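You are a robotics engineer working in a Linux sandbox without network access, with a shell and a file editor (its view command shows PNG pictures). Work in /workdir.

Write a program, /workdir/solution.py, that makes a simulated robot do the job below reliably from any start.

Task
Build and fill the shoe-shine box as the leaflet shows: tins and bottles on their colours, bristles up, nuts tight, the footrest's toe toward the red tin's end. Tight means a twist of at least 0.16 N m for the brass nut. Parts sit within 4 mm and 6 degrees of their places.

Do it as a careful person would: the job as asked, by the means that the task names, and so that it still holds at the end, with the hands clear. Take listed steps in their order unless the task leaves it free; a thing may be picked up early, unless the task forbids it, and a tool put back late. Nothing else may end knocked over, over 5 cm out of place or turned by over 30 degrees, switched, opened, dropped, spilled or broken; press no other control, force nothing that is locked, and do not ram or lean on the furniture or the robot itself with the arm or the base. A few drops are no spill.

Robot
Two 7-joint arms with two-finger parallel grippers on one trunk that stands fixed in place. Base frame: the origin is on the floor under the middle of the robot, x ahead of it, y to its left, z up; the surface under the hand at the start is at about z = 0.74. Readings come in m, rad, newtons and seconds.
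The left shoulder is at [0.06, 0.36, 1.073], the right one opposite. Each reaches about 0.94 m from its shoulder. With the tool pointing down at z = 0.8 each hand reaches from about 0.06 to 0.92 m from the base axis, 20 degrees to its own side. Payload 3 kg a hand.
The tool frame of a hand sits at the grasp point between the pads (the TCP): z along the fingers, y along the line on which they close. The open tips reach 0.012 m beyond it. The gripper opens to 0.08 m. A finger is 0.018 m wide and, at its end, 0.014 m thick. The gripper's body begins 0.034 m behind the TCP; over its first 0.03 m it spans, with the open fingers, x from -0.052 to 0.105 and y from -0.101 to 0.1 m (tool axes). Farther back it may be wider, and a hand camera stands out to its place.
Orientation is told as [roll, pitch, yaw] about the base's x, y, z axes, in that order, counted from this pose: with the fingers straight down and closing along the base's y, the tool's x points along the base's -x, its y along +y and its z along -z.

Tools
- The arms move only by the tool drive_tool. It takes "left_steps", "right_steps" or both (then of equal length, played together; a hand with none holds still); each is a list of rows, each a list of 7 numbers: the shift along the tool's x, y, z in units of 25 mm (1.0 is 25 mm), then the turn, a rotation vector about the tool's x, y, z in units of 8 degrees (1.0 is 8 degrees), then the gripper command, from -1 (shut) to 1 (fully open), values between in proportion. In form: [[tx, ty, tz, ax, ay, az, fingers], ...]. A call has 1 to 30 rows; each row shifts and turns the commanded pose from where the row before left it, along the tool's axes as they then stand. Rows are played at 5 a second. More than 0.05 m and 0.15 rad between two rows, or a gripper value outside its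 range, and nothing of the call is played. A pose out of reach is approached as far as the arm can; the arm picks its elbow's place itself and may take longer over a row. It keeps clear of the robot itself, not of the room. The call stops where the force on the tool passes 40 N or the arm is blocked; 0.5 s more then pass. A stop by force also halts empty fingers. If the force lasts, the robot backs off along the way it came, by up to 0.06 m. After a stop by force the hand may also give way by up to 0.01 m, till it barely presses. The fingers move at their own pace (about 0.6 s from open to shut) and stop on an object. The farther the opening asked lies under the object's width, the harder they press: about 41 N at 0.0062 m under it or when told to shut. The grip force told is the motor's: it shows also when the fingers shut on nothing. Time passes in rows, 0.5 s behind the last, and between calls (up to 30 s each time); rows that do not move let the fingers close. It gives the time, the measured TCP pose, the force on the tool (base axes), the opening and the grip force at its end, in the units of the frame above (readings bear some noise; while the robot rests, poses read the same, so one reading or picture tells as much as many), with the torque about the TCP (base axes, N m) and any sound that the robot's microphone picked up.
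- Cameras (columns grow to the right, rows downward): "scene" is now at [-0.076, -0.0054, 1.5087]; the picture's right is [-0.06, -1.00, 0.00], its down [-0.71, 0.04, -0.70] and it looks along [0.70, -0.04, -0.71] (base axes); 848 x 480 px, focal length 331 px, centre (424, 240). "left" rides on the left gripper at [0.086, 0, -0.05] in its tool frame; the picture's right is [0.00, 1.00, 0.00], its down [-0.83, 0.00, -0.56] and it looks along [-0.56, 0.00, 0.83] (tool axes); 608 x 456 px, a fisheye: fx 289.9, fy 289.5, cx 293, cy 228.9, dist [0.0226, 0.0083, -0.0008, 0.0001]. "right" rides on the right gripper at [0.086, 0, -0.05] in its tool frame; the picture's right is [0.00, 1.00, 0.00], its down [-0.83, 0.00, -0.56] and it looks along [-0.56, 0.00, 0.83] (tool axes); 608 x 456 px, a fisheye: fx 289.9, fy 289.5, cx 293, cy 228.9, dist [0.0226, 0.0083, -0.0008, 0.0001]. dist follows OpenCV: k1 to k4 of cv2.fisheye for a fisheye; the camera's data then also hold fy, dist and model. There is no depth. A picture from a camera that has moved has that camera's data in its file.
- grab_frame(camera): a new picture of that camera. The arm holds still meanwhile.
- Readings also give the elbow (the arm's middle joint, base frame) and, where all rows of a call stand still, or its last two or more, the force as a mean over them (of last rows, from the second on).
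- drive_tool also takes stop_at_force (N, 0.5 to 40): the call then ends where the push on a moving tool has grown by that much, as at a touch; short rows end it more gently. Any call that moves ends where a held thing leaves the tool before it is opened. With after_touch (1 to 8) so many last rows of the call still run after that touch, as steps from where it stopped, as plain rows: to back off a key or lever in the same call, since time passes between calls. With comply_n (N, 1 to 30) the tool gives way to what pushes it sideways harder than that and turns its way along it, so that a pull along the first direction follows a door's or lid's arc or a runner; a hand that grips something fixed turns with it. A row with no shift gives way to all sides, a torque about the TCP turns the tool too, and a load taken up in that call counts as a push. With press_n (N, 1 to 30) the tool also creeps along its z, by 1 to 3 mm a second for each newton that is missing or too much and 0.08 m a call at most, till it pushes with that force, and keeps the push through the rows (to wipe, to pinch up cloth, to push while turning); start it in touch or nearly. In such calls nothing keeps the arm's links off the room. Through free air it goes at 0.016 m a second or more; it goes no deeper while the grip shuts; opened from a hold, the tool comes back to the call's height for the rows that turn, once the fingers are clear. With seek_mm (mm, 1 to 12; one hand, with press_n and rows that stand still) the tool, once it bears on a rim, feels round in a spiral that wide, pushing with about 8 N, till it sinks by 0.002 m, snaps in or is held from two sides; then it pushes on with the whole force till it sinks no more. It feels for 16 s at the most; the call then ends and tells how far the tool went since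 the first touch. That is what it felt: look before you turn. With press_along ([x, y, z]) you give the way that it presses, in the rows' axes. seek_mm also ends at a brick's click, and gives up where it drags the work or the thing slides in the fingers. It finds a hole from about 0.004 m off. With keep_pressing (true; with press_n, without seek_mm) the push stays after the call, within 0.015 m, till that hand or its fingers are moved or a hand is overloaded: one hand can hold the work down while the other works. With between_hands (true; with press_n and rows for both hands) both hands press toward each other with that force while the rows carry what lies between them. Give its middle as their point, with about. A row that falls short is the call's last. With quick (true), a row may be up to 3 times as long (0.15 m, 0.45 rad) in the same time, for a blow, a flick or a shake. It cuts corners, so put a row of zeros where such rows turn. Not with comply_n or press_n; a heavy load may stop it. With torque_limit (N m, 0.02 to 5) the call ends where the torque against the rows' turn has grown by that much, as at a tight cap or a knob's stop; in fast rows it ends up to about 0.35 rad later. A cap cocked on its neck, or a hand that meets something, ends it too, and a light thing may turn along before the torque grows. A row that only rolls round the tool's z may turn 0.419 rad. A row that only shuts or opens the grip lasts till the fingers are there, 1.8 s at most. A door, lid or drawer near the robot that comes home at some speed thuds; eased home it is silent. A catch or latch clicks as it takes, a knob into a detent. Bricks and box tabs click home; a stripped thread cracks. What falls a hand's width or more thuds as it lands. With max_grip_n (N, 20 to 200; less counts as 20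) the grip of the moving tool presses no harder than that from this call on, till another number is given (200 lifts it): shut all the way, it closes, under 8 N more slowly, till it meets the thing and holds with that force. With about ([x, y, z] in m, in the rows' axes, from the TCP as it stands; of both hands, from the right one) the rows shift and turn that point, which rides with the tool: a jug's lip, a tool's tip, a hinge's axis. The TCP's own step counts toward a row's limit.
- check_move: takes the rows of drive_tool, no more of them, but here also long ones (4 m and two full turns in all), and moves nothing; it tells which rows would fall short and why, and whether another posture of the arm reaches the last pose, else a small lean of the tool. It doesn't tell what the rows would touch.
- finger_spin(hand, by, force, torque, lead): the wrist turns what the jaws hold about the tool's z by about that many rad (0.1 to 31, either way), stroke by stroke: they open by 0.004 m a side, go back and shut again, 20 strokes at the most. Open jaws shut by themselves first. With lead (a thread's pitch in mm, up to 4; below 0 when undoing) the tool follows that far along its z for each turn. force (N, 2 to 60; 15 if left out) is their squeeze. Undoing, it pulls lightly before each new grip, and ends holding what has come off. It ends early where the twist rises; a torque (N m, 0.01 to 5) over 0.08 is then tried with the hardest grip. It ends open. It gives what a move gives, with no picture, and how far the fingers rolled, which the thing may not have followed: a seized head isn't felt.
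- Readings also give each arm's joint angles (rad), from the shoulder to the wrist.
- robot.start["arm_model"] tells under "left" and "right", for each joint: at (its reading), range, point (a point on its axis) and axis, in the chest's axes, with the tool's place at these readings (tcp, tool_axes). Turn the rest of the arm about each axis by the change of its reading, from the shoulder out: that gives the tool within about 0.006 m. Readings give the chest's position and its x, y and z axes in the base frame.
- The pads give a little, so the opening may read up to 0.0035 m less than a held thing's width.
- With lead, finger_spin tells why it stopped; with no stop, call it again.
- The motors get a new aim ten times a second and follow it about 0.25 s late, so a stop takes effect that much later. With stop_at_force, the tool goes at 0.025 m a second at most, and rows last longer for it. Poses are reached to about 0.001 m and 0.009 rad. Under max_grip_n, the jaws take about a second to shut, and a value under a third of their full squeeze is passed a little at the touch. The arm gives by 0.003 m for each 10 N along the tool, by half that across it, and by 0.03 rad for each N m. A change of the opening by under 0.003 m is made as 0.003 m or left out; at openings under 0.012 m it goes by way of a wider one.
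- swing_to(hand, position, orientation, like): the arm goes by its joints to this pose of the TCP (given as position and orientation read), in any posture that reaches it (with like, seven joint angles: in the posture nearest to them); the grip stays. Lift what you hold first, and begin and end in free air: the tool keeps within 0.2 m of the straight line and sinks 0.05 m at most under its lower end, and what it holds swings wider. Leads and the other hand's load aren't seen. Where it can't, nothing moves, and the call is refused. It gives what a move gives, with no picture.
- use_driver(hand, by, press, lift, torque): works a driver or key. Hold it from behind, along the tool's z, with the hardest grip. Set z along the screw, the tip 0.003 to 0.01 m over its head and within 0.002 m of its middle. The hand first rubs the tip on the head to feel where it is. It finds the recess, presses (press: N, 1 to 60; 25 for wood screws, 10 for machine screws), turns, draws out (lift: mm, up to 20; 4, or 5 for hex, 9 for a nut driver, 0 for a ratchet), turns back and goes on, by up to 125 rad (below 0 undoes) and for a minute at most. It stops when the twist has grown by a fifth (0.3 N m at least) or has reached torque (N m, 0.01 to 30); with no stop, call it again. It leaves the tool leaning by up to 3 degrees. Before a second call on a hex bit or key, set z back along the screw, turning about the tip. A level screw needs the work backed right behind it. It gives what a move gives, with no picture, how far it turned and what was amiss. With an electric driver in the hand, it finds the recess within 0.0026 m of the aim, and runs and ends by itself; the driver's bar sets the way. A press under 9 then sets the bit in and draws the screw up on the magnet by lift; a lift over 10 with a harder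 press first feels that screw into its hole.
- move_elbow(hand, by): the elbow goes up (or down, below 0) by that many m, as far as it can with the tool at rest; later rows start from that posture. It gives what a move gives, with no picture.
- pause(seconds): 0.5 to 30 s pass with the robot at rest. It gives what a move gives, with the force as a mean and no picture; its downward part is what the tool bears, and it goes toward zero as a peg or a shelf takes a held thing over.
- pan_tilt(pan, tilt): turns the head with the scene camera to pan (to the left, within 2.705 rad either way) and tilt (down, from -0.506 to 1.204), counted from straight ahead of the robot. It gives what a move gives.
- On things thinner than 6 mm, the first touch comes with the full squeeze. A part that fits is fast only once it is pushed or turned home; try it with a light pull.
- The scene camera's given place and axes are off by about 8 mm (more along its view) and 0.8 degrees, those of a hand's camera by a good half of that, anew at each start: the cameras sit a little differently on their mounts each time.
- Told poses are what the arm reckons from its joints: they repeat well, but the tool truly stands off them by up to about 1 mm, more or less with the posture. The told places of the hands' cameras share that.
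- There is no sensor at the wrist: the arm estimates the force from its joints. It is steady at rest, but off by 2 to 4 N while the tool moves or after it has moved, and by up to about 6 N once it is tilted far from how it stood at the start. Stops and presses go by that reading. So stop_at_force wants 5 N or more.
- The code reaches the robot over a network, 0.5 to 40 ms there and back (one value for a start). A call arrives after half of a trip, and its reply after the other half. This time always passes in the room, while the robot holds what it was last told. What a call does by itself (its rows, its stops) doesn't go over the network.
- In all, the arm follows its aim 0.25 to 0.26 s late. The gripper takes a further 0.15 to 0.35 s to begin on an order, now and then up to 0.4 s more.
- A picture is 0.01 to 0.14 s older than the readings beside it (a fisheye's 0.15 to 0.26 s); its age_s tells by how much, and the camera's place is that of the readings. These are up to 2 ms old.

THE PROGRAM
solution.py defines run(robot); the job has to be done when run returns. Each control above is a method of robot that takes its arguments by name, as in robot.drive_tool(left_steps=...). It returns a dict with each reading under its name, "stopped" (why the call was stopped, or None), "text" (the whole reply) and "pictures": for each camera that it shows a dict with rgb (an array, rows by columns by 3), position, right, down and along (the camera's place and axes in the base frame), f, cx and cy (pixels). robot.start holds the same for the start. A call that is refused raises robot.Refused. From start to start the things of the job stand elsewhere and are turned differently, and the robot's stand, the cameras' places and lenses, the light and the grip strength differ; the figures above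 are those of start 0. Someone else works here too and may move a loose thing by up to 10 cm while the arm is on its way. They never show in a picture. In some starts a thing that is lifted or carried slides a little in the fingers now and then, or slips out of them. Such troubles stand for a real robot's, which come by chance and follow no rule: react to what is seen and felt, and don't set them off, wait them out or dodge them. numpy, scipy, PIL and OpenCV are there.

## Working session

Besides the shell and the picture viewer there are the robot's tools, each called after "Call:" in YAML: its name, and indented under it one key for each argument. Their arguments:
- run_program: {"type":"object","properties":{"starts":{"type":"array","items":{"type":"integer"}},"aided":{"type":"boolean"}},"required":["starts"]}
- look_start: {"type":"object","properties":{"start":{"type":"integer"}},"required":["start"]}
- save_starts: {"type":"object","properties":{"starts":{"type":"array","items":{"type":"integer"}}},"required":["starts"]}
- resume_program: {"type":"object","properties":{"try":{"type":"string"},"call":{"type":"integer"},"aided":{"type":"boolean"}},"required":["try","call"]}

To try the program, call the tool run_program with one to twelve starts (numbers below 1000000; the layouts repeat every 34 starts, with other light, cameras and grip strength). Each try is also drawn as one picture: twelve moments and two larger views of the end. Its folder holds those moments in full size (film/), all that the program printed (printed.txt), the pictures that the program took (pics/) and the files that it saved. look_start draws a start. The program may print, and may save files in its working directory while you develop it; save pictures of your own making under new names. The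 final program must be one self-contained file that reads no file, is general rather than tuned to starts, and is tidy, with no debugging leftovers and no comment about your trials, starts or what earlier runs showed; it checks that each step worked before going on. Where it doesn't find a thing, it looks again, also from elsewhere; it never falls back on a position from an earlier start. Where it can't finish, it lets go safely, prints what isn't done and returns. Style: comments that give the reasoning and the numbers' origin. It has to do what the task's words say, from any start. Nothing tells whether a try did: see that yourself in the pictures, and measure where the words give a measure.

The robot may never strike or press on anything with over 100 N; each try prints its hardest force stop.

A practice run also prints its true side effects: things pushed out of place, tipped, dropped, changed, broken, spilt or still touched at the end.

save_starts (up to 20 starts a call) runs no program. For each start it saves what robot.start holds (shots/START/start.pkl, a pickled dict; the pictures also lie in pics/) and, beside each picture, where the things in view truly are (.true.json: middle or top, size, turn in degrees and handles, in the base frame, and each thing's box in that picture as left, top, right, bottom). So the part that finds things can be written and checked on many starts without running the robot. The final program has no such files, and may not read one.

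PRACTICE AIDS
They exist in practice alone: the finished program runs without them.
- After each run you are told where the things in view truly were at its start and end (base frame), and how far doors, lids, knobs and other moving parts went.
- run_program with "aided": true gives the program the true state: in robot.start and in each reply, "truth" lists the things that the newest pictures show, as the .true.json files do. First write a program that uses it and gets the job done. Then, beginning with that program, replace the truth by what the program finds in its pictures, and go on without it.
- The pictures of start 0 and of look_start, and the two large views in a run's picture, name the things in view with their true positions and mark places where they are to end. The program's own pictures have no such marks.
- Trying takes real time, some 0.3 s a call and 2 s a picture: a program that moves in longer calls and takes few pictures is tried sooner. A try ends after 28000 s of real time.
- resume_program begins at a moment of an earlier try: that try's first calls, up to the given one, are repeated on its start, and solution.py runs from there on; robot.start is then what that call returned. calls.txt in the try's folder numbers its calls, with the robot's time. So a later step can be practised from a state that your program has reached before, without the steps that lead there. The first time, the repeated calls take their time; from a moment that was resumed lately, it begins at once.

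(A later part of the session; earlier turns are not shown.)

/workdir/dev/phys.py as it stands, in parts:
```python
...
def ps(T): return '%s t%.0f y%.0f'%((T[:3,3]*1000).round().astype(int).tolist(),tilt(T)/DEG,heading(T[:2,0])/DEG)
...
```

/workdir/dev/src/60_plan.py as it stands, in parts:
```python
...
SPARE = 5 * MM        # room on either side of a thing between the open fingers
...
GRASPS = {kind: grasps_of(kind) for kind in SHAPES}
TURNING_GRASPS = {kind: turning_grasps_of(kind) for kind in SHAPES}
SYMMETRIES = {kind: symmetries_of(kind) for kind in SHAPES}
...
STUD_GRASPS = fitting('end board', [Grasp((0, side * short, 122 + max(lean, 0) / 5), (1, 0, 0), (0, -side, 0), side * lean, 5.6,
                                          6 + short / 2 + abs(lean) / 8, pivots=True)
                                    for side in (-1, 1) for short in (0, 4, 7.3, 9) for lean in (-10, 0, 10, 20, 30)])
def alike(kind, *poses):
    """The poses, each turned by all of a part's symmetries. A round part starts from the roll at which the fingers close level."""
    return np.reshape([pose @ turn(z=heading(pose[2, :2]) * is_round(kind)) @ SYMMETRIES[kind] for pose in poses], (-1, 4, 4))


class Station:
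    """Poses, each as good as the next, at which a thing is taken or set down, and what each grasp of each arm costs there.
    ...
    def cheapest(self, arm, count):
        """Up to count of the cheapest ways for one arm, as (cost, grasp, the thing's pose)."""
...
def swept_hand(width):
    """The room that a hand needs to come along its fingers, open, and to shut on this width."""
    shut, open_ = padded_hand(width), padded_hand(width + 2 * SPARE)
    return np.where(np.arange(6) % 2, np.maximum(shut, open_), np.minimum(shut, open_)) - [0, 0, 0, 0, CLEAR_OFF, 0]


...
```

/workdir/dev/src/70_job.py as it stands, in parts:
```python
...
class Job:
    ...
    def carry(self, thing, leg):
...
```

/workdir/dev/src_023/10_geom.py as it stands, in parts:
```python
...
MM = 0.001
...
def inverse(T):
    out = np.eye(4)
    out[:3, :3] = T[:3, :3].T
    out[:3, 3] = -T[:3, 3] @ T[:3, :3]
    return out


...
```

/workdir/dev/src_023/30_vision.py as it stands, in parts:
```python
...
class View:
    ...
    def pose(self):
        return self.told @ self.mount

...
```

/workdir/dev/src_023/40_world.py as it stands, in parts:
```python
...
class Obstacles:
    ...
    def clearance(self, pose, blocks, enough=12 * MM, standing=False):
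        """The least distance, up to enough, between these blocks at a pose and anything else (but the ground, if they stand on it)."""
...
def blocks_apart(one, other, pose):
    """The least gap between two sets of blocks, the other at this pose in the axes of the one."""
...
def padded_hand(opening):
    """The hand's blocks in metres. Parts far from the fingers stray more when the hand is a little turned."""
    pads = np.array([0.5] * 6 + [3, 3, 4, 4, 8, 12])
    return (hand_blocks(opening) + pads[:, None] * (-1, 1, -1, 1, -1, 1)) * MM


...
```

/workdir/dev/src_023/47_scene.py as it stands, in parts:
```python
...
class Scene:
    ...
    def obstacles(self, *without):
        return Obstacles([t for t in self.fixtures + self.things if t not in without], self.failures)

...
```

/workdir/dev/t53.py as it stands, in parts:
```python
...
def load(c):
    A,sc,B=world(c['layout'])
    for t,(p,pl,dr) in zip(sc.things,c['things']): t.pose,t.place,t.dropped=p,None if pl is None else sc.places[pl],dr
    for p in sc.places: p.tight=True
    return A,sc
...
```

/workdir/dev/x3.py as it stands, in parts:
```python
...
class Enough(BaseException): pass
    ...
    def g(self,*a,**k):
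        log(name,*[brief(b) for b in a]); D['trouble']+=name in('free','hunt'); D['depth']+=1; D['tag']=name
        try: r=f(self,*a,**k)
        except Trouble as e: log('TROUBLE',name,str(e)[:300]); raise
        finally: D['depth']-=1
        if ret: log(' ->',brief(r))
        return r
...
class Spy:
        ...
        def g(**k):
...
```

```bash
cd /workdir/dev; cat > t54.py <<'EOF'
from t53 import *
for a in sys.argv[1:]:
    f,n=a.split(':'); A,sc=load(pickle.load(open('de%s.pkl'%f,'rb'))[int(n)])
    th=[t for t in sc.things if t.kind=='end board' and t.dropped and not t.place][0]; T=th.pose
    ob=sc.obstacles(th); print(a,ps(T),'stud at',(carry(T,(0,0,.13))*1000).round(),[ps(t.pose) for t in sc.things if t.kind=='end board' and t is not th])
    st=Station(A,ob,alike('end board',T),STUD_GRASPS); print(np.isfinite(st.costs).sum(1))
    for a in A: print(a.side,[(round(float(c),1),(g.pose[:3,2]).round(2).tolist()) for c,g,_ in st.cheapest(a,5)])
    print(np.array([max(ob.clearance(P@g.pose,padded_hand(g.width+2*SPARE))*1000 for P in alike('end board',T)) for g in STUD_GRASPS]).round(1))
    print(np.array([max(ob.clearance(P@g.pose,padded_hand(g.width+2*SPARE)[:6])*1000 for P in alike('end board',T)) for g in STUD_GRASPS]).round(1))
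EOF
export OMP_NUM_THREADS=1 OPENBLAS_NUM_THREADS=1; python3 t54.py 0:179 0:223 0:226 1:35 1:222 1:127 | cut -c1-260
```

```text
0:179 [94, 353, 10] t104 y-90 stud at [220. 353. -21.] ['[0, -128, 0] t0 y180']
[0 0]
right []
left []
[ -6.6  -7.9  -9.2 -23.7 -43.5  -2.7  -4.   -5.3 -19.8 -39.6   0.5  -0.8  -2.1 -16.6 -36.4   2.2   0.9  -0.5 -14.9 -34.8  -6.6  -7.9  -9.2 -10.1 -10.5  -2.7  -4.   -5.3  -6.2  -6.6   0.5  -0.8  -2.1
  -3.   -3.4   2.2   0.9  -0.5  -1.4  -1.8]
[ -6.6  -7.9  -9.2 -10.1 -10.5  -2.7  -4.   -5.3  -6.2  -6.6   0.5  -0.8  -2.1  -3.   -3.4   2.2   0.9  -0.5  -1.4  -1.8  -6.6  -7.9  -9.2 -10.1 -10.5  -2.7  -4.   -5.3  -6.2  -6.6   0.5  -0.8  -2.1
  -3.   -3.4   2.2   0.9  -0.5  -1.4  -1.8]
0:223 [5, 221, 10] t99 y-96 stud at [133. 207. -11.] ['[90, 355, -14] t0 y90']
[ 0 16]
right []
left [(12.6, [0.0, -0.98, 0.17])]
[-15.1 -20.1 -28.  -38.  -51.2 -13.4 -21.7 -27.3 -37.4 -50.4 -13.3 -22.3 -26.4 -36.7 -48.9 -12.3 -22.9 -26.2 -37.1 -48.8  -8.4  -9.5 -10.9 -15.4 -51.2  -4.5  -5.6  -7.  -14.3 -50.4  -1.2  -2.2  -3.7
 -13.2 -48.9   0.4  -0.6  -2.1 -12.6 -48.8]
[ -8.4  -9.5 -10.9 -12.  -12.5  -4.5  -5.6  -7.   -7.9  -8.5  -1.2  -2.2  -3.7  -4.7  -5.2   0.4  -0.6  -2.1  -3.   -3.5  -8.4  -9.5 -10.9 -12.  -12.5  -4.5  -5.6  -7.   -7.9  -8.5  -1.2  -2.2  -3.7
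  -4.7  -5.2   0.4  -0.6  -2.1  -3.   -3.5]
0:226 [71, 319, 8] t95 y-73 stud at [195. 355.  -4.] ['[0, -128, 0] t0 y180']
[ 0 16]
right []
left []
[-10.3 -14.4 -22.5 -23.2 -21.   -9.5 -13.9 -20.9 -22.1 -20.4  -7.7 -13.  -20.3 -22.1 -20.5  -8.  -12.6 -20.  -22.1 -19.8 -10.3 -14.4 -22.5 -23.2 -21.   -9.5 -13.9 -20.9 -22.1 -20.4  -7.7 -13.  -20.3
 -22.1 -20.5  -8.  -12.6 -20.  -22.1 -19.8]
[ 7.1  7.1  5.7  4.7  4.2 11.1 11.   9.6  8.6  8.1 12.  12.  12.  11.9 11.4 12.  12.  12.  12.  12.   7.1  7.1  5.7  4.7  4.2 11.1 11.   9.6  8.6  8.1 12.  12.  12.  11.9 11.4 12.  12.  12.  12.
 12. ]
1:35 [102, 356, 7] t103 y-99 stud at [227. 334. -21.] ['[0, -128, 0] t0 y180']
[0 0]
right []
left []
[ -8.3  -9.5 -11.7 -22.9 -42.8  -8.3  -9.5 -11.7 -19.  -38.9  -8.4  -9.5 -11.7 -15.8 -35.6  -8.4  -9.5 -11.7 -14.1 -34.   -8.3  -9.5 -11.7 -13.9 -16.3  -8.3  -9.5 -11.7 -14.  -16.3  -8.4  -9.5 -11.7
 -13.8 -16.2  -8.4  -9.5 -11.7 -14.  -16.2]
[ -7.7  -9.1 -10.4 -11.3 -11.7  -3.8  -5.2  -6.5  -7.4  -7.8  -0.6  -2.   -3.3  -4.2  -4.6   1.   -0.3  -1.7  -2.6  -3.   -7.7  -9.1 -10.4 -11.3 -11.7  -3.8  -5.2  -6.5  -7.4  -7.8  -0.6  -2.   -3.3
  -4.2  -4.6   1.   -0.3  -1.7  -2.6  -3. ]
1:222 [-3, 208, 11] t99 y-68 stud at [116. 255. -10.] ['[90, 355, -14] t0 y90']
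[0 0]
right []
left []
[-25.  -25.  -22.1 -16.3 -24.1 -24.9 -25.  -21.5 -16.4 -20.1 -24.3 -25.  -21.7 -16.1 -16.9 -24.3 -24.8 -21.5 -16.5 -15.2 -25.  -25.  -22.1 -16.3 -12.6 -24.9 -25.  -21.5 -16.4 -11.7 -24.3 -25.  -21.7
 -16.1 -11.  -24.3 -24.8 -21.5 -16.5 -11.2]
[ -7.8  -9.  -10.4 -11.3 -11.8  -3.8  -5.1  -6.5  -7.4  -7.9  -0.6  -1.8  -3.2  -4.1  -4.6   1.1  -0.1  -1.5  -2.5  -2.9  -7.8  -9.  -10.4 -11.3 -11.8  -3.8  -5.1  -6.5  -7.4  -7.9  -0.6  -1.8  -3.2
  -4.1  -4.6   1.1  -0.1  -1.5  -2.5  -2.9]
1:127 [4, 204, 20] t90 y-93 stud at [134. 197.  20.] ['[90, 355, -14] t0 y90']
[ 0 16]
right []
left []
[ -9.4 -18.7 -15.9 -36.5 -37.9  -7.2 -18.4 -17.7 -34.7 -38.   -6.7 -16.6 -18.5 -33.1 -37.9  -6.7 -16.6 -18.6 -32.5 -38.   -6.5  -6.2  -3.   -0.9 -21.3  -6.6  -6.2   0.8   0.6 -19.3  -6.7  -3.8   2.1
   1.2 -17.6  -6.5  -2.6   3.8   1.7 -16.7]
[10.4 12.   9.5  8.2  7.1 12.  12.  12.  12.  12.  12.  12.  12.  12.  12.  12.  12.  12.  12.  12.  10.4 12.   9.5  8.2  7.1 12.  12.  12.  12.  12.  12.  12.  12.  12.  12.  12.  12.  12.  12.
 12. ]
```

```bash
cd /workdir/dev; cat > t55.py <<'EOF'
from t53 import *
A,sc=load(pickle.load(open('de0.pkl','rb'))[58]); th=[t for t in sc.things if t.kind=='brush'][0]; place=[p for p in sc.places if p.kind=='brush'][0]
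G=GRASPS['brush']; TG=TURNING_GRASPS['brush']; print(len(G),len(TG))
def gs(g): return '%s z%s'%((g.pose[:3,3]*1000).round().astype(int).tolist(),g.pose[:3,2].round(1).tolist())
ok=[]
for g in TG:
    if abs(g.pose[2,1])<.9: continue
    for t in G:
        r=max(blocks_apart(swept_hand(g.width),swept_hand(t.width),inverse(g.pose)@l@t.pose) for l in SYMMETRIES['brush'])
        if r>2*MM: ok.append((round(r*1000),gs(g),g.pose[:3,0].round(1).tolist(),gs(t)))
import collections
print(len(ok)); 
for k,v in collections.Counter((o[1],str(o[2])) for o in ok).items(): print(k,v,max(o[0] for o in ok if (o[1],str(o[2]))==k))
for k,v in collections.Counter(o[3] for o in ok).items(): print(k,v,max(o[0] for o in ok if o[3]==k))
EOF
export OMP_NUM_THREADS=1 OPENBLAS_NUM_THREADS=1; python3 t55.py | cut -c1-200 | head -90
```

```text
142 136
228
('[-32, 1, 16] z[0.5, -0.9, 0.0]', '[-0.9, -0.5, -0.0]') 8 8
('[-32, 1, 16] z[0.3, -1.0, 0.0]', '[-1.0, -0.3, -0.0]') 19 10
('[-32, 1, 16] z[0.0, -1.0, 0.0]', '[-1.0, -0.0, -0.0]') 16 4
('[-32, 1, 16] z[0.3, -1.0, 0.0]', '[1.0, 0.3, -0.0]') 3 4
('[-32, 1, 16] z[0.5, -0.9, 0.0]', '[0.9, 0.5, -0.0]') 8 8
('[-32, 5, 16] z[0.5, -0.9, 0.0]', '[-0.9, -0.5, -0.0]') 8 9
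('[-32, 5, 16] z[0.3, -1.0, 0.0]', '[-1.0, -0.3, -0.0]') 22 9
('[-32, 5, 16] z[0.0, -1.0, 0.0]', '[-1.0, -0.0, -0.0]') 16 5
('[-32, 5, 16] z[0.3, -1.0, 0.0]', '[1.0, 0.3, -0.0]') 6 4
('[-32, 5, 16] z[0.5, -0.9, 0.0]', '[0.9, 0.5, -0.0]') 8 9
('[32, 1, 16] z[-0.3, -1.0, 0.0]', '[-1.0, 0.3, 0.0]') 3 4
('[32, 1, 16] z[-0.5, -0.9, 0.0]', '[-0.9, 0.5, 0.0]') 8 8
('[32, 1, 16] z[-0.5, -0.9, 0.0]', '[0.9, -0.5, 0.0]') 8 8
('[32, 1, 16] z[-0.3, -1.0, 0.0]', '[1.0, -0.3, 0.0]') 19 10
('[32, 1, 16] z[0.0, -1.0, 0.0]', '[1.0, 0.0, -0.0]') 16 4
('[32, 5, 16] z[-0.3, -1.0, 0.0]', '[-1.0, 0.3, 0.0]') 6 4
('[32, 5, 16] z[-0.5, -0.9, 0.0]', '[-0.9, 0.5, 0.0]') 8 9
('[32, 5, 16] z[-0.5, -0.9, 0.0]', '[0.9, -0.5, 0.0]') 8 9
('[32, 5, 16] z[-0.3, -1.0, 0.0]', '[1.0, -0.3, 0.0]') 22 9
('[32, 5, 16] z[0.0, -1.0, 0.0]', '[1.0, 0.0, -0.0]') 16 5
[-32, 0, 15] z[0.2, 0.0, -1.0] 8 3
[-32, 0, 15] z[0.0, 0.0, -1.0] 8 2
[-32, 0, 17] z[0.2, 0.0, -1.0] 16 5
[-32, 0, 17] z[0.0, 0.0, -1.0] 8 2
[-32, 0, 19] z[0.2, 0.0, -1.0] 16 7
[-32, 0, 19] z[0.0, 0.0, -1.0] 8 2
[-32, 0, 21] z[0.2, 0.0, -1.0] 16 9
[-32, 0, 21] z[0.0, 0.0, -1.0] 8 2
[-32, 0, 15] z[0.6, 0.0, -0.8] 8 10
[-32, 0, 15] z[0.5, 0.0, -0.9] 8 4
[-32, 0, 17] z[0.6, 0.0, -0.8] 8 10
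[-32, 0, 17] z[0.5, 0.0, -0.9] 8 4
[-32, 0, 19] z[0.6, 0.0, -0.8] 8 10
[-32, 0, 19] z[0.5, 0.0, -0.9] 8 4
[-32, 0, 21] z[0.6, 0.0, -0.8] 8 10
[-32, 0, 21] z[0.5, 0.0, -0.9] 8 4
[32, 0, 15] z[-0.5, 0.0, -0.9] 8 4
[32, 0, 15] z[-0.6, 0.0, -0.8] 8 10
[32, 0, 17] z[-0.5, 0.0, -0.9] 8 4
[32, 0, 17] z[-0.6, 0.0, -0.8] 8 10
[32, 0, 19] z[-0.5, 0.0, -0.9] 8 4
[32, 0, 19] z[-0.6, 0.0, -0.8] 8 10
[32, 0, 21] z[-0.5, 0.0, -0.9] 8 4
[32, 0, 21] z[-0.6, 0.0, -0.8] 8 10
[32, 0, 17] z[-0.2, 0.0, -1.0] 4 3
[32, 0, 19] z[-0.2, 0.0, -1.0] 4 4
[32, 0, 21] z[-0.2, 0.0, -1.0] 4 3
```

```bash
cd /workdir/dev; ls; wc -l src/*; cat build.sh; cat ed.py
```

```text
b0.pkl
b1.pkl
build.sh
cal.pkl
cal0.py
cal_old.pkl
cols.pkl
d0.npy
de0.pkl
de1.pkl
dr0.pkl
dr1.pkl
e1.py
e2.py
e3.py
e4.py
e5.py
e6.py
ed.py
explib.py
h0.pkl
h1.pkl
holds.py
late0.txt
late1.txt
lay.py
lg.sh
lib.py
m1.py
m2.py
o0.txt
o1.txt
p0.pkl
p1.pkl
phys.py
q7.pkl
s_007_start12.pkl
s_007_start6.pkl
s_009_start0.pkl
s_009_start10.pkl
s_009_start17.pkl
s_009_start18.pkl
s_009_start23.pkl
s_009_start24.pkl
s_009_start25.pkl
s_009_start7.pkl
s_010_start16.pkl
s_010_start2.pkl
s_010_start22.pkl
s_010_start30.pkl
s_010_start33.pkl
s_010_start9.pkl
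src
src_013
src_014
src_018
src_021
src_022
src_023
st.py
t1.py
t10.py
t11.py
t12.py
t13.py
t14.py
t15.py
t16.py
t17.py
t18.py
t19.py
t2.py
t20.py
t21.py
t22.py
t23.py
t24.py
t25.py
t26.py
t27.py
t28.py
t29.py
t3.py
t30.py
t31.py
t32.py
t33.py
t34.py
t35.py
t36.py
t37.py
t38.py
t39.py
t4.py
t40.py
t41.py
t42.py
t43.py
t44.py
t45.py
t46.py
t47.py
t48.py
t49.py
t5.py
t50.py
t51.py
t52.py
t53.py
t54.py
t55.py
t6.py
t7.py
t8.py
t9.py
up.py
ups.py
vis0.py
x1.py
x2.py
x3.py
x4.py
x5.py
x6.py
x7.py
x8.py
     9 src/00_head.py
   223 src/10_geom.py
   109 src/20_shapes.py
   203 src/30_vision.py
    66 src/35_base.py
   108 src/40_world.py
   165 src/45_find.py
   270 src/47_scene.py
   235 src/50_arm.py
   455 src/60_plan.py
    96 src/65_places.py
   509 src/70_job.py
  2448 total
#!/bin/bash
# build.sh [extra files appended]
cd /workdir/dev
python3 - "$@" <<'PY'
import sys,glob
parts=[open(f).read().strip('\n') for f in sorted(glob.glob('src/[0-8]*.py'))+sys.argv[1:]]
open('/workdir/solution.py','w').write('\n\n\n'.join(parts)+'\n')
PY
python3 -m py_compile /workdir/solution.py; wc -l /workdir/solution.py
def sub(f,a,b,n=1):
    f='/workdir/dev/src/'+f; s=open(f).read(); assert s.count(a)>=1,(f,a); open(f,'w').write(s.replace(a,b,n))
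def span(f,a,b,new):
    f='/workdir/dev/src/'+f; s=open(f).read(); i=s.index(a); j=s.index(b,i) if b else len(s); open(f,'w').write(s[:i]+new+s[j:])
```

```bash
cd /workdir/dev; cat src/00_head.py src/10_geom.py src/20_shapes.py
```

```text
import functools
import itertools

import cv2
import numpy as np
from scipy.ndimage import maximum_filter
from scipy.optimize import least_squares
from scipy.spatial import cKDTree
from scipy.spatial.transform import Rotation
# ---------------------------------------------------------------------------
# Poses are 4 x 4 matrices, lengths are metres unless they say mm.
# ---------------------------------------------------------------------------

MM = 0.001
DEG = np.pi / 180
UP = np.array([0.0, 0.0, 1.0])


def frame(position=(0, 0, 0), turn=(0, 0, 0)):
    """A pose from a position and a rotation vector."""
    T = np.eye(4)
    T[:3, :3] = cv2.Rodrigues(np.array(turn, float))[0]
    T[:3, 3] = position
    return T


def shift(x=0.0, y=0.0, z=0.0):
    return frame((x, y, z))


def turn(x=0.0, y=0.0, z=0.0):
    return frame(turn=(x, y, z))


def inverse(T):
    out = np.eye(4)
    out[:3, :3] = T[:3, :3].T
    out[:3, 3] = -T[:3, 3] @ T[:3, :3]
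    return out


def carry(T, points):
    return np.asarray(points) @ T[:3, :3].T + T[:3, 3]


def rotation_vector(T):
    return Rotation.from_matrix(T[:3, :3]).as_rotvec()


def nudged(T, move=(0, 0, 0), spin=(0, 0, 0), about=None):
    """T turned about a point (its own origin if none) and moved, both in the outer axes."""
    about = T[:3, 3] if about is None else np.asarray(about)
    return frame(about + move, spin) @ frame(-about) @ T


def between(A, B, share):
    """The pose that lies this share of the way from A to B."""
    return nudged(A, share * (B[:3, 3] - A[:3, 3]), share * rotation_vector(B @ inverse(A)))


def apart(A, B):
    """Distance and angle between two poses."""
    return np.linalg.norm(A[:3, 3] - B[:3, 3]), np.linalg.norm(rotation_vector(A @ inverse(B)))


def unit(v):
    return v / (np.linalg.norm(v, axis=-1, keepdims=True) + 1e-12)


def heading(v):
    return np.arctan2(v[1], v[0])


def tilt(T):
    """Angle between a thing's z axis and the vertical."""
    return np.arccos(np.clip(T[2, 2], -1, 1))


def wrapped(angle):
    return (angle + np.pi) % (2 * np.pi) - np.pi


# ---------------------------------------------------------------------------
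# Shapes: every thing is a few convex solids. The same shape serves to find
# the thing in pictures, to tell what it hides and to keep the hands off it.
# ---------------------------------------------------------------------------

EDGE_STEP = 3 * MM   # spacing of the points on edges, about 6 px in a close picture
SKIN_STEP = 5 * MM   # spacing of the points on faces, well under a finger's thickness


def spread(a, b, step):
    """Evenly spaced points between a and b, without the ends."""
    n = max(1, int(round(np.linalg.norm(b - a) / step)))
    return a + (b - a) * ((np.arange(n) + 0.5) / n)[:, None]


class Solid:
    """A convex body between two level outlines (mm, anticlockwise).

    rims tells whether the lower and the upper outline show as edges; they do not where the solid
    merges into another of the same colour. A solid that is not hiding only adds its edges: a
    painted disc, a hole's mouth or a low ring.
    """

    def __init__(self, low, high, z0, z1, colour=None, rims=(True, True), hiding=True):
        n = len(low)
        low = np.c_[low, np.full(n, z0)] * MM
        high = np.c_[high, np.full(n, z1)] * MM
        after = np.roll(np.arange(n), -1)
        sides = unit(np.cross(low[after] - low, high - low + UP * 1e-9))
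        self.normals = np.vstack([sides, -UP, UP])
        self.offsets = np.r_[np.sum(sides * low, 1), -z0 * MM, z1 * MM]
        self.corners = np.vstack([low, high])
        self.colour, self.hiding = colour, hiding

        lines = [(high[i], high[after[i]], i, n + 1, rims[1]) for i in range(n)]
        if z1 > z0:
            lines += [(low[i], low[after[i]], i, n, rims[0]) for i in range(n)]
            lines += [(low[i], high[i], (i - 1) % n, i, sides[i - 1] @ sides[i] < 0.75) for i in range(n)]
        # One row for each edge point: place, direction, the normals of its two faces, crease or not.
        self.edges = np.array([[*point, *unit(b - a), *self.normals[f if z1 > z0 else g], *self.normals[g], crease]
                               for a, b, f, g, crease in lines for point in spread(a, b, EDGE_STEP)])

        # One row for each skin point: place, normal.
        skin = []
        stride = max(1, int(SKIN_STEP / np.linalg.norm(low[after] - low, axis=1).max()))
        for i in range(0, n, stride):
            m = max(1, int(round(np.linalg.norm(low[after[i]] - low[i]) / SKIN_STEP)))
            for share in (np.arange(m) + 0.5) / m:
                ends = [ring[i] + share * (ring[after[i]] - ring[i]) for ring in (low, high)]
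                skin += [[*point, *sides[i]] for point in spread(*ends, SKIN_STEP)]
        for ring, normal in ((low, -UP), (high, UP)):
            (x0, y0, z), (x1, y1, _) = ring.min(0), ring.max(0)
            grid = np.array([[x, y, z] for x in spread(np.r_[x0], np.r_[x1], SKIN_STEP)[:, 0]
                             for y in spread(np.r_[y0], np.r_[y1], SKIN_STEP)[:, 0]])
            inside = (grid @ sides.T <= self.offsets[:n]).all(1)
            skin += [[*point, *normal] for point in grid[inside]]
        self.skin = np.array(skin)

    def depth(self, points):
        """How far the points lie inside (negative outside), by the nearest face."""
        return (self.offsets - points @ self.normals.T).min(-1)

    def hides(self, points, eye, grow):
        """Which of the points the solid, grown by so much, hides from the eye."""
        near = points @ self.normals.T - self.offsets - grow
        far = self.normals @ eye - self.offsets - grow
        with np.errstate(divide='ignore', invalid='ignore'):
            crossing = near / (near - far)
        enter = np.where(near > 0, np.where(far > 0, np.inf, crossing), 0).max(1)
        leave = np.where((near <= 0) & (far > 0), crossing, 1).min(1)
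        return enter < leave


def circle(radius, x=0.0, y=0.0):
    n = int(np.clip(4 * round(radius / 2), 16, 48))
    angles = np.arange(n) * 2 * np.pi / n
    # The polygon is given the circle's mean radius.
    return np.c_[np.cos(angles), np.sin(angles)] * radius * (1 + (np.pi / n) ** 2 / 3) + (x, y)


def oblong(x0, x1, y0, y1):
    (x0, x1), (y0, y1) = sorted((x0, x1)), sorted((y0, y1))
    return np.array([[x0, y0], [x1, y0], [x1, y1], [x0, y1]], float)


def block(x0, x1, y0, y1, z0, z1, colour=None, **more):
    outline = oblong(x0, x1, y0, y1)
    return Solid(outline, outline, z0, z1, colour, **more)


def rod(radius, z0, z1, colour=None, x=0.0, y=0.0, top=None, **more):
    outline = circle(radius, x, y)
    return Solid(outline, (outline - (x, y)) * (top or radius) / radius + (x, y), z0, z1, colour, **more)


def disc(radius, z, x=0.0, y=0.0, colour=None):
    return rod(radius, z, z, colour, x, y, hiding=False)


class Shape:
    def __init__(self, *solids):
        self.solids = solids
        self.bodies = [s for s in solids if s.hiding]
        self.edges = np.vstack([s.edges for s in solids])
        self.corners = np.vstack([s.corners for s in solids])
        self.low, self.high = self.corners.min(0), self.corners.max(0)
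        self.centre = (self.low + self.high) / 2
        self.radius = np.linalg.norm(self.corners - self.centre, axis=1).max()
        skin = np.vstack([s.skin for s in solids])
        colours = np.concatenate([[s.colour or ''] * len(s.skin) for s in solids])
        outside = self.depth(skin[:, :3] + 0.3 * MM * skin[:, 3:]) < 0
        self.skin, self.colours = skin[outside], colours[outside]
        self.points = np.vstack([self.skin[:, :3], self.corners])

    def depth(self, points):
        return np.max([s.depth(points) for s in self.bodies] + [np.full(points.shape[:-1], -1.0)], 0)

    def hides(self, points, eye, grow):
        hidden = np.zeros(len(points), bool)
        sight = points - eye
        for solid in self.bodies:
            # Only lines of sight that pass the solid's bounding ball need the full test.
            centre = solid.corners.mean(0)
            reach = np.linalg.norm(solid.corners - centre, axis=1).max() + 2 * abs(grow)
            share = np.clip(sight @ (centre - eye) / np.sum(sight * sight, 1), 0, 1)
            close = ~hidden & (np.linalg.norm(eye + share[:, None] * sight - centre, axis=1) < reach)
            if close.any():
                hidden[close] = solid.hides(points[close], eye, grow)
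        return hidden

    def outline(self, eye):
        """The edge points that the eye sees: places, directions, and which lie on a silhouette."""
        e = self.edges
        sight = unit(eye - e[:, :3])
        one, other = np.sum(e[:, 6:9] * sight, 1), np.sum(e[:, 9:12] * sight, 1)
        silhouette = (one > 0) != (other > 0)
        chosen = np.flatnonzero(silhouette | ((e[:, 12] > 0) & (one > 0) & (other > 0)))
        # Where a solid merges into the next, a line of sight just past its rim meets that one: no edge shows.
        aside = unit(np.cross(e[chosen, 3:6], sight[chosen]))
        aside *= np.sign(np.sum(aside * (e[chosen, 6:9] + e[chosen, 9:12]), 1))[:, None]
        chosen = chosen[(e[chosen, 12] > 0) | (self.depth(e[chosen, :3] + 0.3 * MM * aside - 1.5 * MM * sight[chosen]) < 0)]
        chosen = chosen[~self.hides(e[chosen, :3] + 0.6 * MM * sight[chosen], eye, -0.1 * MM)]
        return e[chosen, :3], e[chosen, 3:6], silhouette[chosen]

    def faces(self, eye):
        """The skin points that the eye sees squarely enough, and their colours."""
        sight = unit(eye - self.skin[:, :3])
        chosen = np.flatnonzero((np.sum(self.skin[:, 3:] * sight, 1) > 0.3) & (self.colours != ''))
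        chosen = chosen[~self.hides(self.skin[chosen, :3] + 0.6 * MM * sight[chosen], eye, -0.1 * MM)]
        return self.skin[chosen, :3], self.colours[chosen]
# ---------------------------------------------------------------------------
# The kit. All sizes are in mm and were measured in close pictures of the parts.
# A part's origin is the middle of the face that it stands on in the box.
# ---------------------------------------------------------------------------


def tin(colour):
    return Shape(rod(25, 0, 12, 'metal'), rod(25.75, 12, 21.5, colour), disc(20.5, 22.3))


def bottle(colour):
    return Shape(rod(13.8, 0, 52.5, colour), rod(13.8, 52.5, 60.5, colour, top=9.5, rims=(False, False)),
                 rod(10.8, 60.5, 76.7, 'black'))


def plank(length, thickness, height, colour, *more):
    return Shape(block(-length / 2, length / 2, -thickness / 2, thickness / 2, 0, height, colour), *more)


STUD_Y, STUD_TOP, END_HEIGHT, BRIDGE_HEIGHT, PEG_X, PEG_LENGTH = 128, 138, 110, 14, 30, 12
SOLE = np.array([(77.4, 7.7), (72.4, 16), (62.6, 19.1), (30.9, 26), (22, 25.8), (-70, 18.6), (-74, 11.8)])
SOLE = np.vstack([SOLE, SOLE[::-1] * (1, -1)])

SHAPES = {
    'black tin': tin('black'), 'brown tin': tin('brown'), 'red tin': tin('red'),
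    'blue bottle': bottle('blue'), 'white bottle': bottle('white'),
    'dauber': Shape(rod(10.8, 0, 8.5, 'felt'), rod(11, 8.5, 12.2, 'beech', rims=(True, False)),
                    rod(11, 12.2, 22.8, 'beech', top=7.2, rims=(False, False)),
                    rod(7.2, 22.8, 56.4, 'beech', top=7.8, rims=(False, True))),
    'brush': Shape(block(-41, 41, -13.6, 13.6, 0, 13.5, 'beech', rims=(True, False)),
                   Solid(oblong(-36.4, 36.4, -10.7, 10.7), oblong(-37.2, 37.2, -11.3, 11.3), 13.5, 32.4, 'black')),
    'nut': Shape(rod(8.4, 0, 5.5, 'brass'), rod(12.95, 5.5, 16, 'brass'), disc(2.8, 16)),
    'divider': plank(232.7, 5.7, 31, 'beech'),
    'side board': plank(229.3, 5.7, 42, 'walnut'),
    'end board': plank(132, 11.7, END_HEIGHT, 'walnut', rod(2.8, END_HEIGHT, STUD_TOP, 'steel')),
    'bridge': plank(286, 36, BRIDGE_HEIGHT, 'walnut', *[disc(radius, BRIDGE_HEIGHT, end * x) for end in (-1, 1)
                                                         for radius, x in ((3.4, STUD_Y), (4.1, PEG_X))]),
    # The toe points along x. The pegs reach below the origin, into the bridge.
    'footrest': Shape(rod(3.6, -PEG_LENGTH, 0, 'steel', PEG_X), rod(3.6, -PEG_LENGTH, 0, 'steel', -PEG_X),
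                      block(-37.2, 37.2, -7.5, 7.5, 0, 18.4, 'steel'), Solid(SOLE, SOLE, 18.4, 25.4, 'steel'),
                      block(-35.3, -30.8, -19.2, 19.2, 25.4, 33.4, 'steel')),
}

# The box's axes: origin in the middle of the base's top, y along the box, the tins' row at -x.
SEATS = {'black tin': (-37, 73), 'brown tin': (-37, 0), 'red tin': (-37, -73),
         'white bottle': (41, 88), 'blue bottle': (41, 42), 'dauber': (41, -1), 'brush': (37, -66.5)}
RING_HEIGHT, FRAME_HEIGHT, FORK_HEIGHT, POST_HEIGHT = 6.3, 7, 16, 42


def base_shape():
    solids = [block(-92.4, 92.4, -144.2, 144.2, -14, 0, 'walnut')]
    for name, paint, colour in (('black tin', 23, 'black'), ('brown tin', 23, 'brown'), ('red tin', 23, 'red'),
                                ('white bottle', 11, 'white'), ('blue bottle', 11, 'blue'), ('dauber', 8, 'felt')):
        x, y = SEATS[name]
        solids += [rod(paint + 7.4, 0, RING_HEIGHT, None, x, y, hiding=False), disc(paint + 5, RING_HEIGHT, x, y),
                   disc(paint, 0.6, x, y, colour)]
    x, y = SEATS['brush']
    for end in (-1, 1):
        solids += [block(x - 18, x + 18, y + end * 42.7, y + end * 45.3, 0, FRAME_HEIGHT),
                   block(-7.4, 7.4, end * 117.6, end * 120.8, 0, FORK_HEIGHT)]
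        for side in (-1, 1):
            solids += [block(x + side * 15.4, x + side * 18, y + end * 14.3, y + end * 42.7, 0, FRAME_HEIGHT),
                       block(side * 3.8, side * 7.4, end * 105.2, end * 117.6, 0, FORK_HEIGHT)]
            # A corner post, and the cheeks of its slots for a side board and an end board.
            solids += [block(side * x0, side * x1, end * y0, end * y1, 0, POST_HEIGHT) for x0, x1, y0, y1 in
                       ((67.1, 84.9, 117, 138.9), (67.1, 72.6, 109.1, 117), (79.4, 84.9, 109.1, 117),
                        (59.1, 67.1, 117, 121.4), (59.1, 67.1, 134.5, 138.9))]
    return Shape(*solids)


BASE = base_shape()

# Each material from shade over plain light to glare, as a camera gives it once its colours are
# scaled so that the work board reads BOARD_COLOUR. Shade is warm, as its light comes off the board.
BOARD_COLOUR = np.array([185, 150, 105])
COLOURS = {
    'black': [(30, 24, 18), (41, 31, 19), (56, 52, 47), (80, 73, 69), (112, 107, 100)],
    'brown': [(55, 28, 13), (102, 66, 43), (129, 73, 38), (149, 96, 68), (180, 140, 118), (235, 212, 200)],
    'red': [(88, 26, 19), (118, 43, 33), (150, 35, 28), (150, 55, 44), (174, 68, 62), (196, 120, 107), (240, 190, 185)],
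    'blue': [(43, 47, 55), (43, 53, 72), (50, 72, 112), (80, 103, 145), (119, 101, 77)],
    'white': [(94, 78, 55), (125, 108, 84), (164, 151, 131), (225, 220, 210)],
    'felt': [(75, 58, 36), (92, 84, 68), (130, 120, 102), (175, 165, 148)],
    'beech': [(70, 50, 28), (95, 66, 34), (130, 94, 54), (198, 154, 98), (205, 168, 120)],
    'walnut': [(50, 30, 17), (75, 43, 22), (110, 66, 42), (143, 92, 65), (160, 122, 102)],
    'brass': [(116, 75, 19), (150, 110, 35), (200, 160, 45), (184, 145, 69), (235, 220, 120)],
    'steel': [(87, 83, 79), (135, 124, 108), (147, 143, 137), (215, 212, 208)],
    'metal': [(78, 60, 37), (108, 84, 54), (90, 86, 80), (170, 165, 158)],
    'board': [(126, 99, 68), (160, 130, 92), (188, 151, 104), (204, 168, 121)],
    'table': [(114, 111, 105), (157, 155, 150), (175, 173, 168)],
}


def hand_blocks(opening):
    """The hand as blocks in the tool's axes (x0, x1, y0, y1, z0, z1), from the robot's description and pictures of it."""
    g = opening / 2 / MM
    finger = [(-9, 9, g, g + 14, -8, 12), (-10, 10, g + 2, g + 20, -18, -5), (-10.5, 10.5, g + 6, g + 26, -34, -14)]
    return np.array(finger + [(x0, x1, -y1, -y0, z0, z1) for x0, x1, y0, y1, z0, z1 in finger] + [
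        (-22, 22, -101, 101, -105, -34),     # body
        (-52, -22, -17, 17, -82, -42),       # plug
        (66, 107, -19, 19, -82, -43),        # camera
        (22, 82, -19, 19, -100, -66),        # its strut
        (-46, 95, -46, 46, -165, -105),      # last link with its nose
        (-50, 50, -50, 50, -260, -165)])     # wrist


@functools.cache
def hand_shape(millimetres, whole=False):
    """The hand at an opening: all of it, or the part that its own camera sees."""
    return Shape(*[block(*sides) for sides in hand_blocks(millimetres * MM)[:None if whole else 7]])
```

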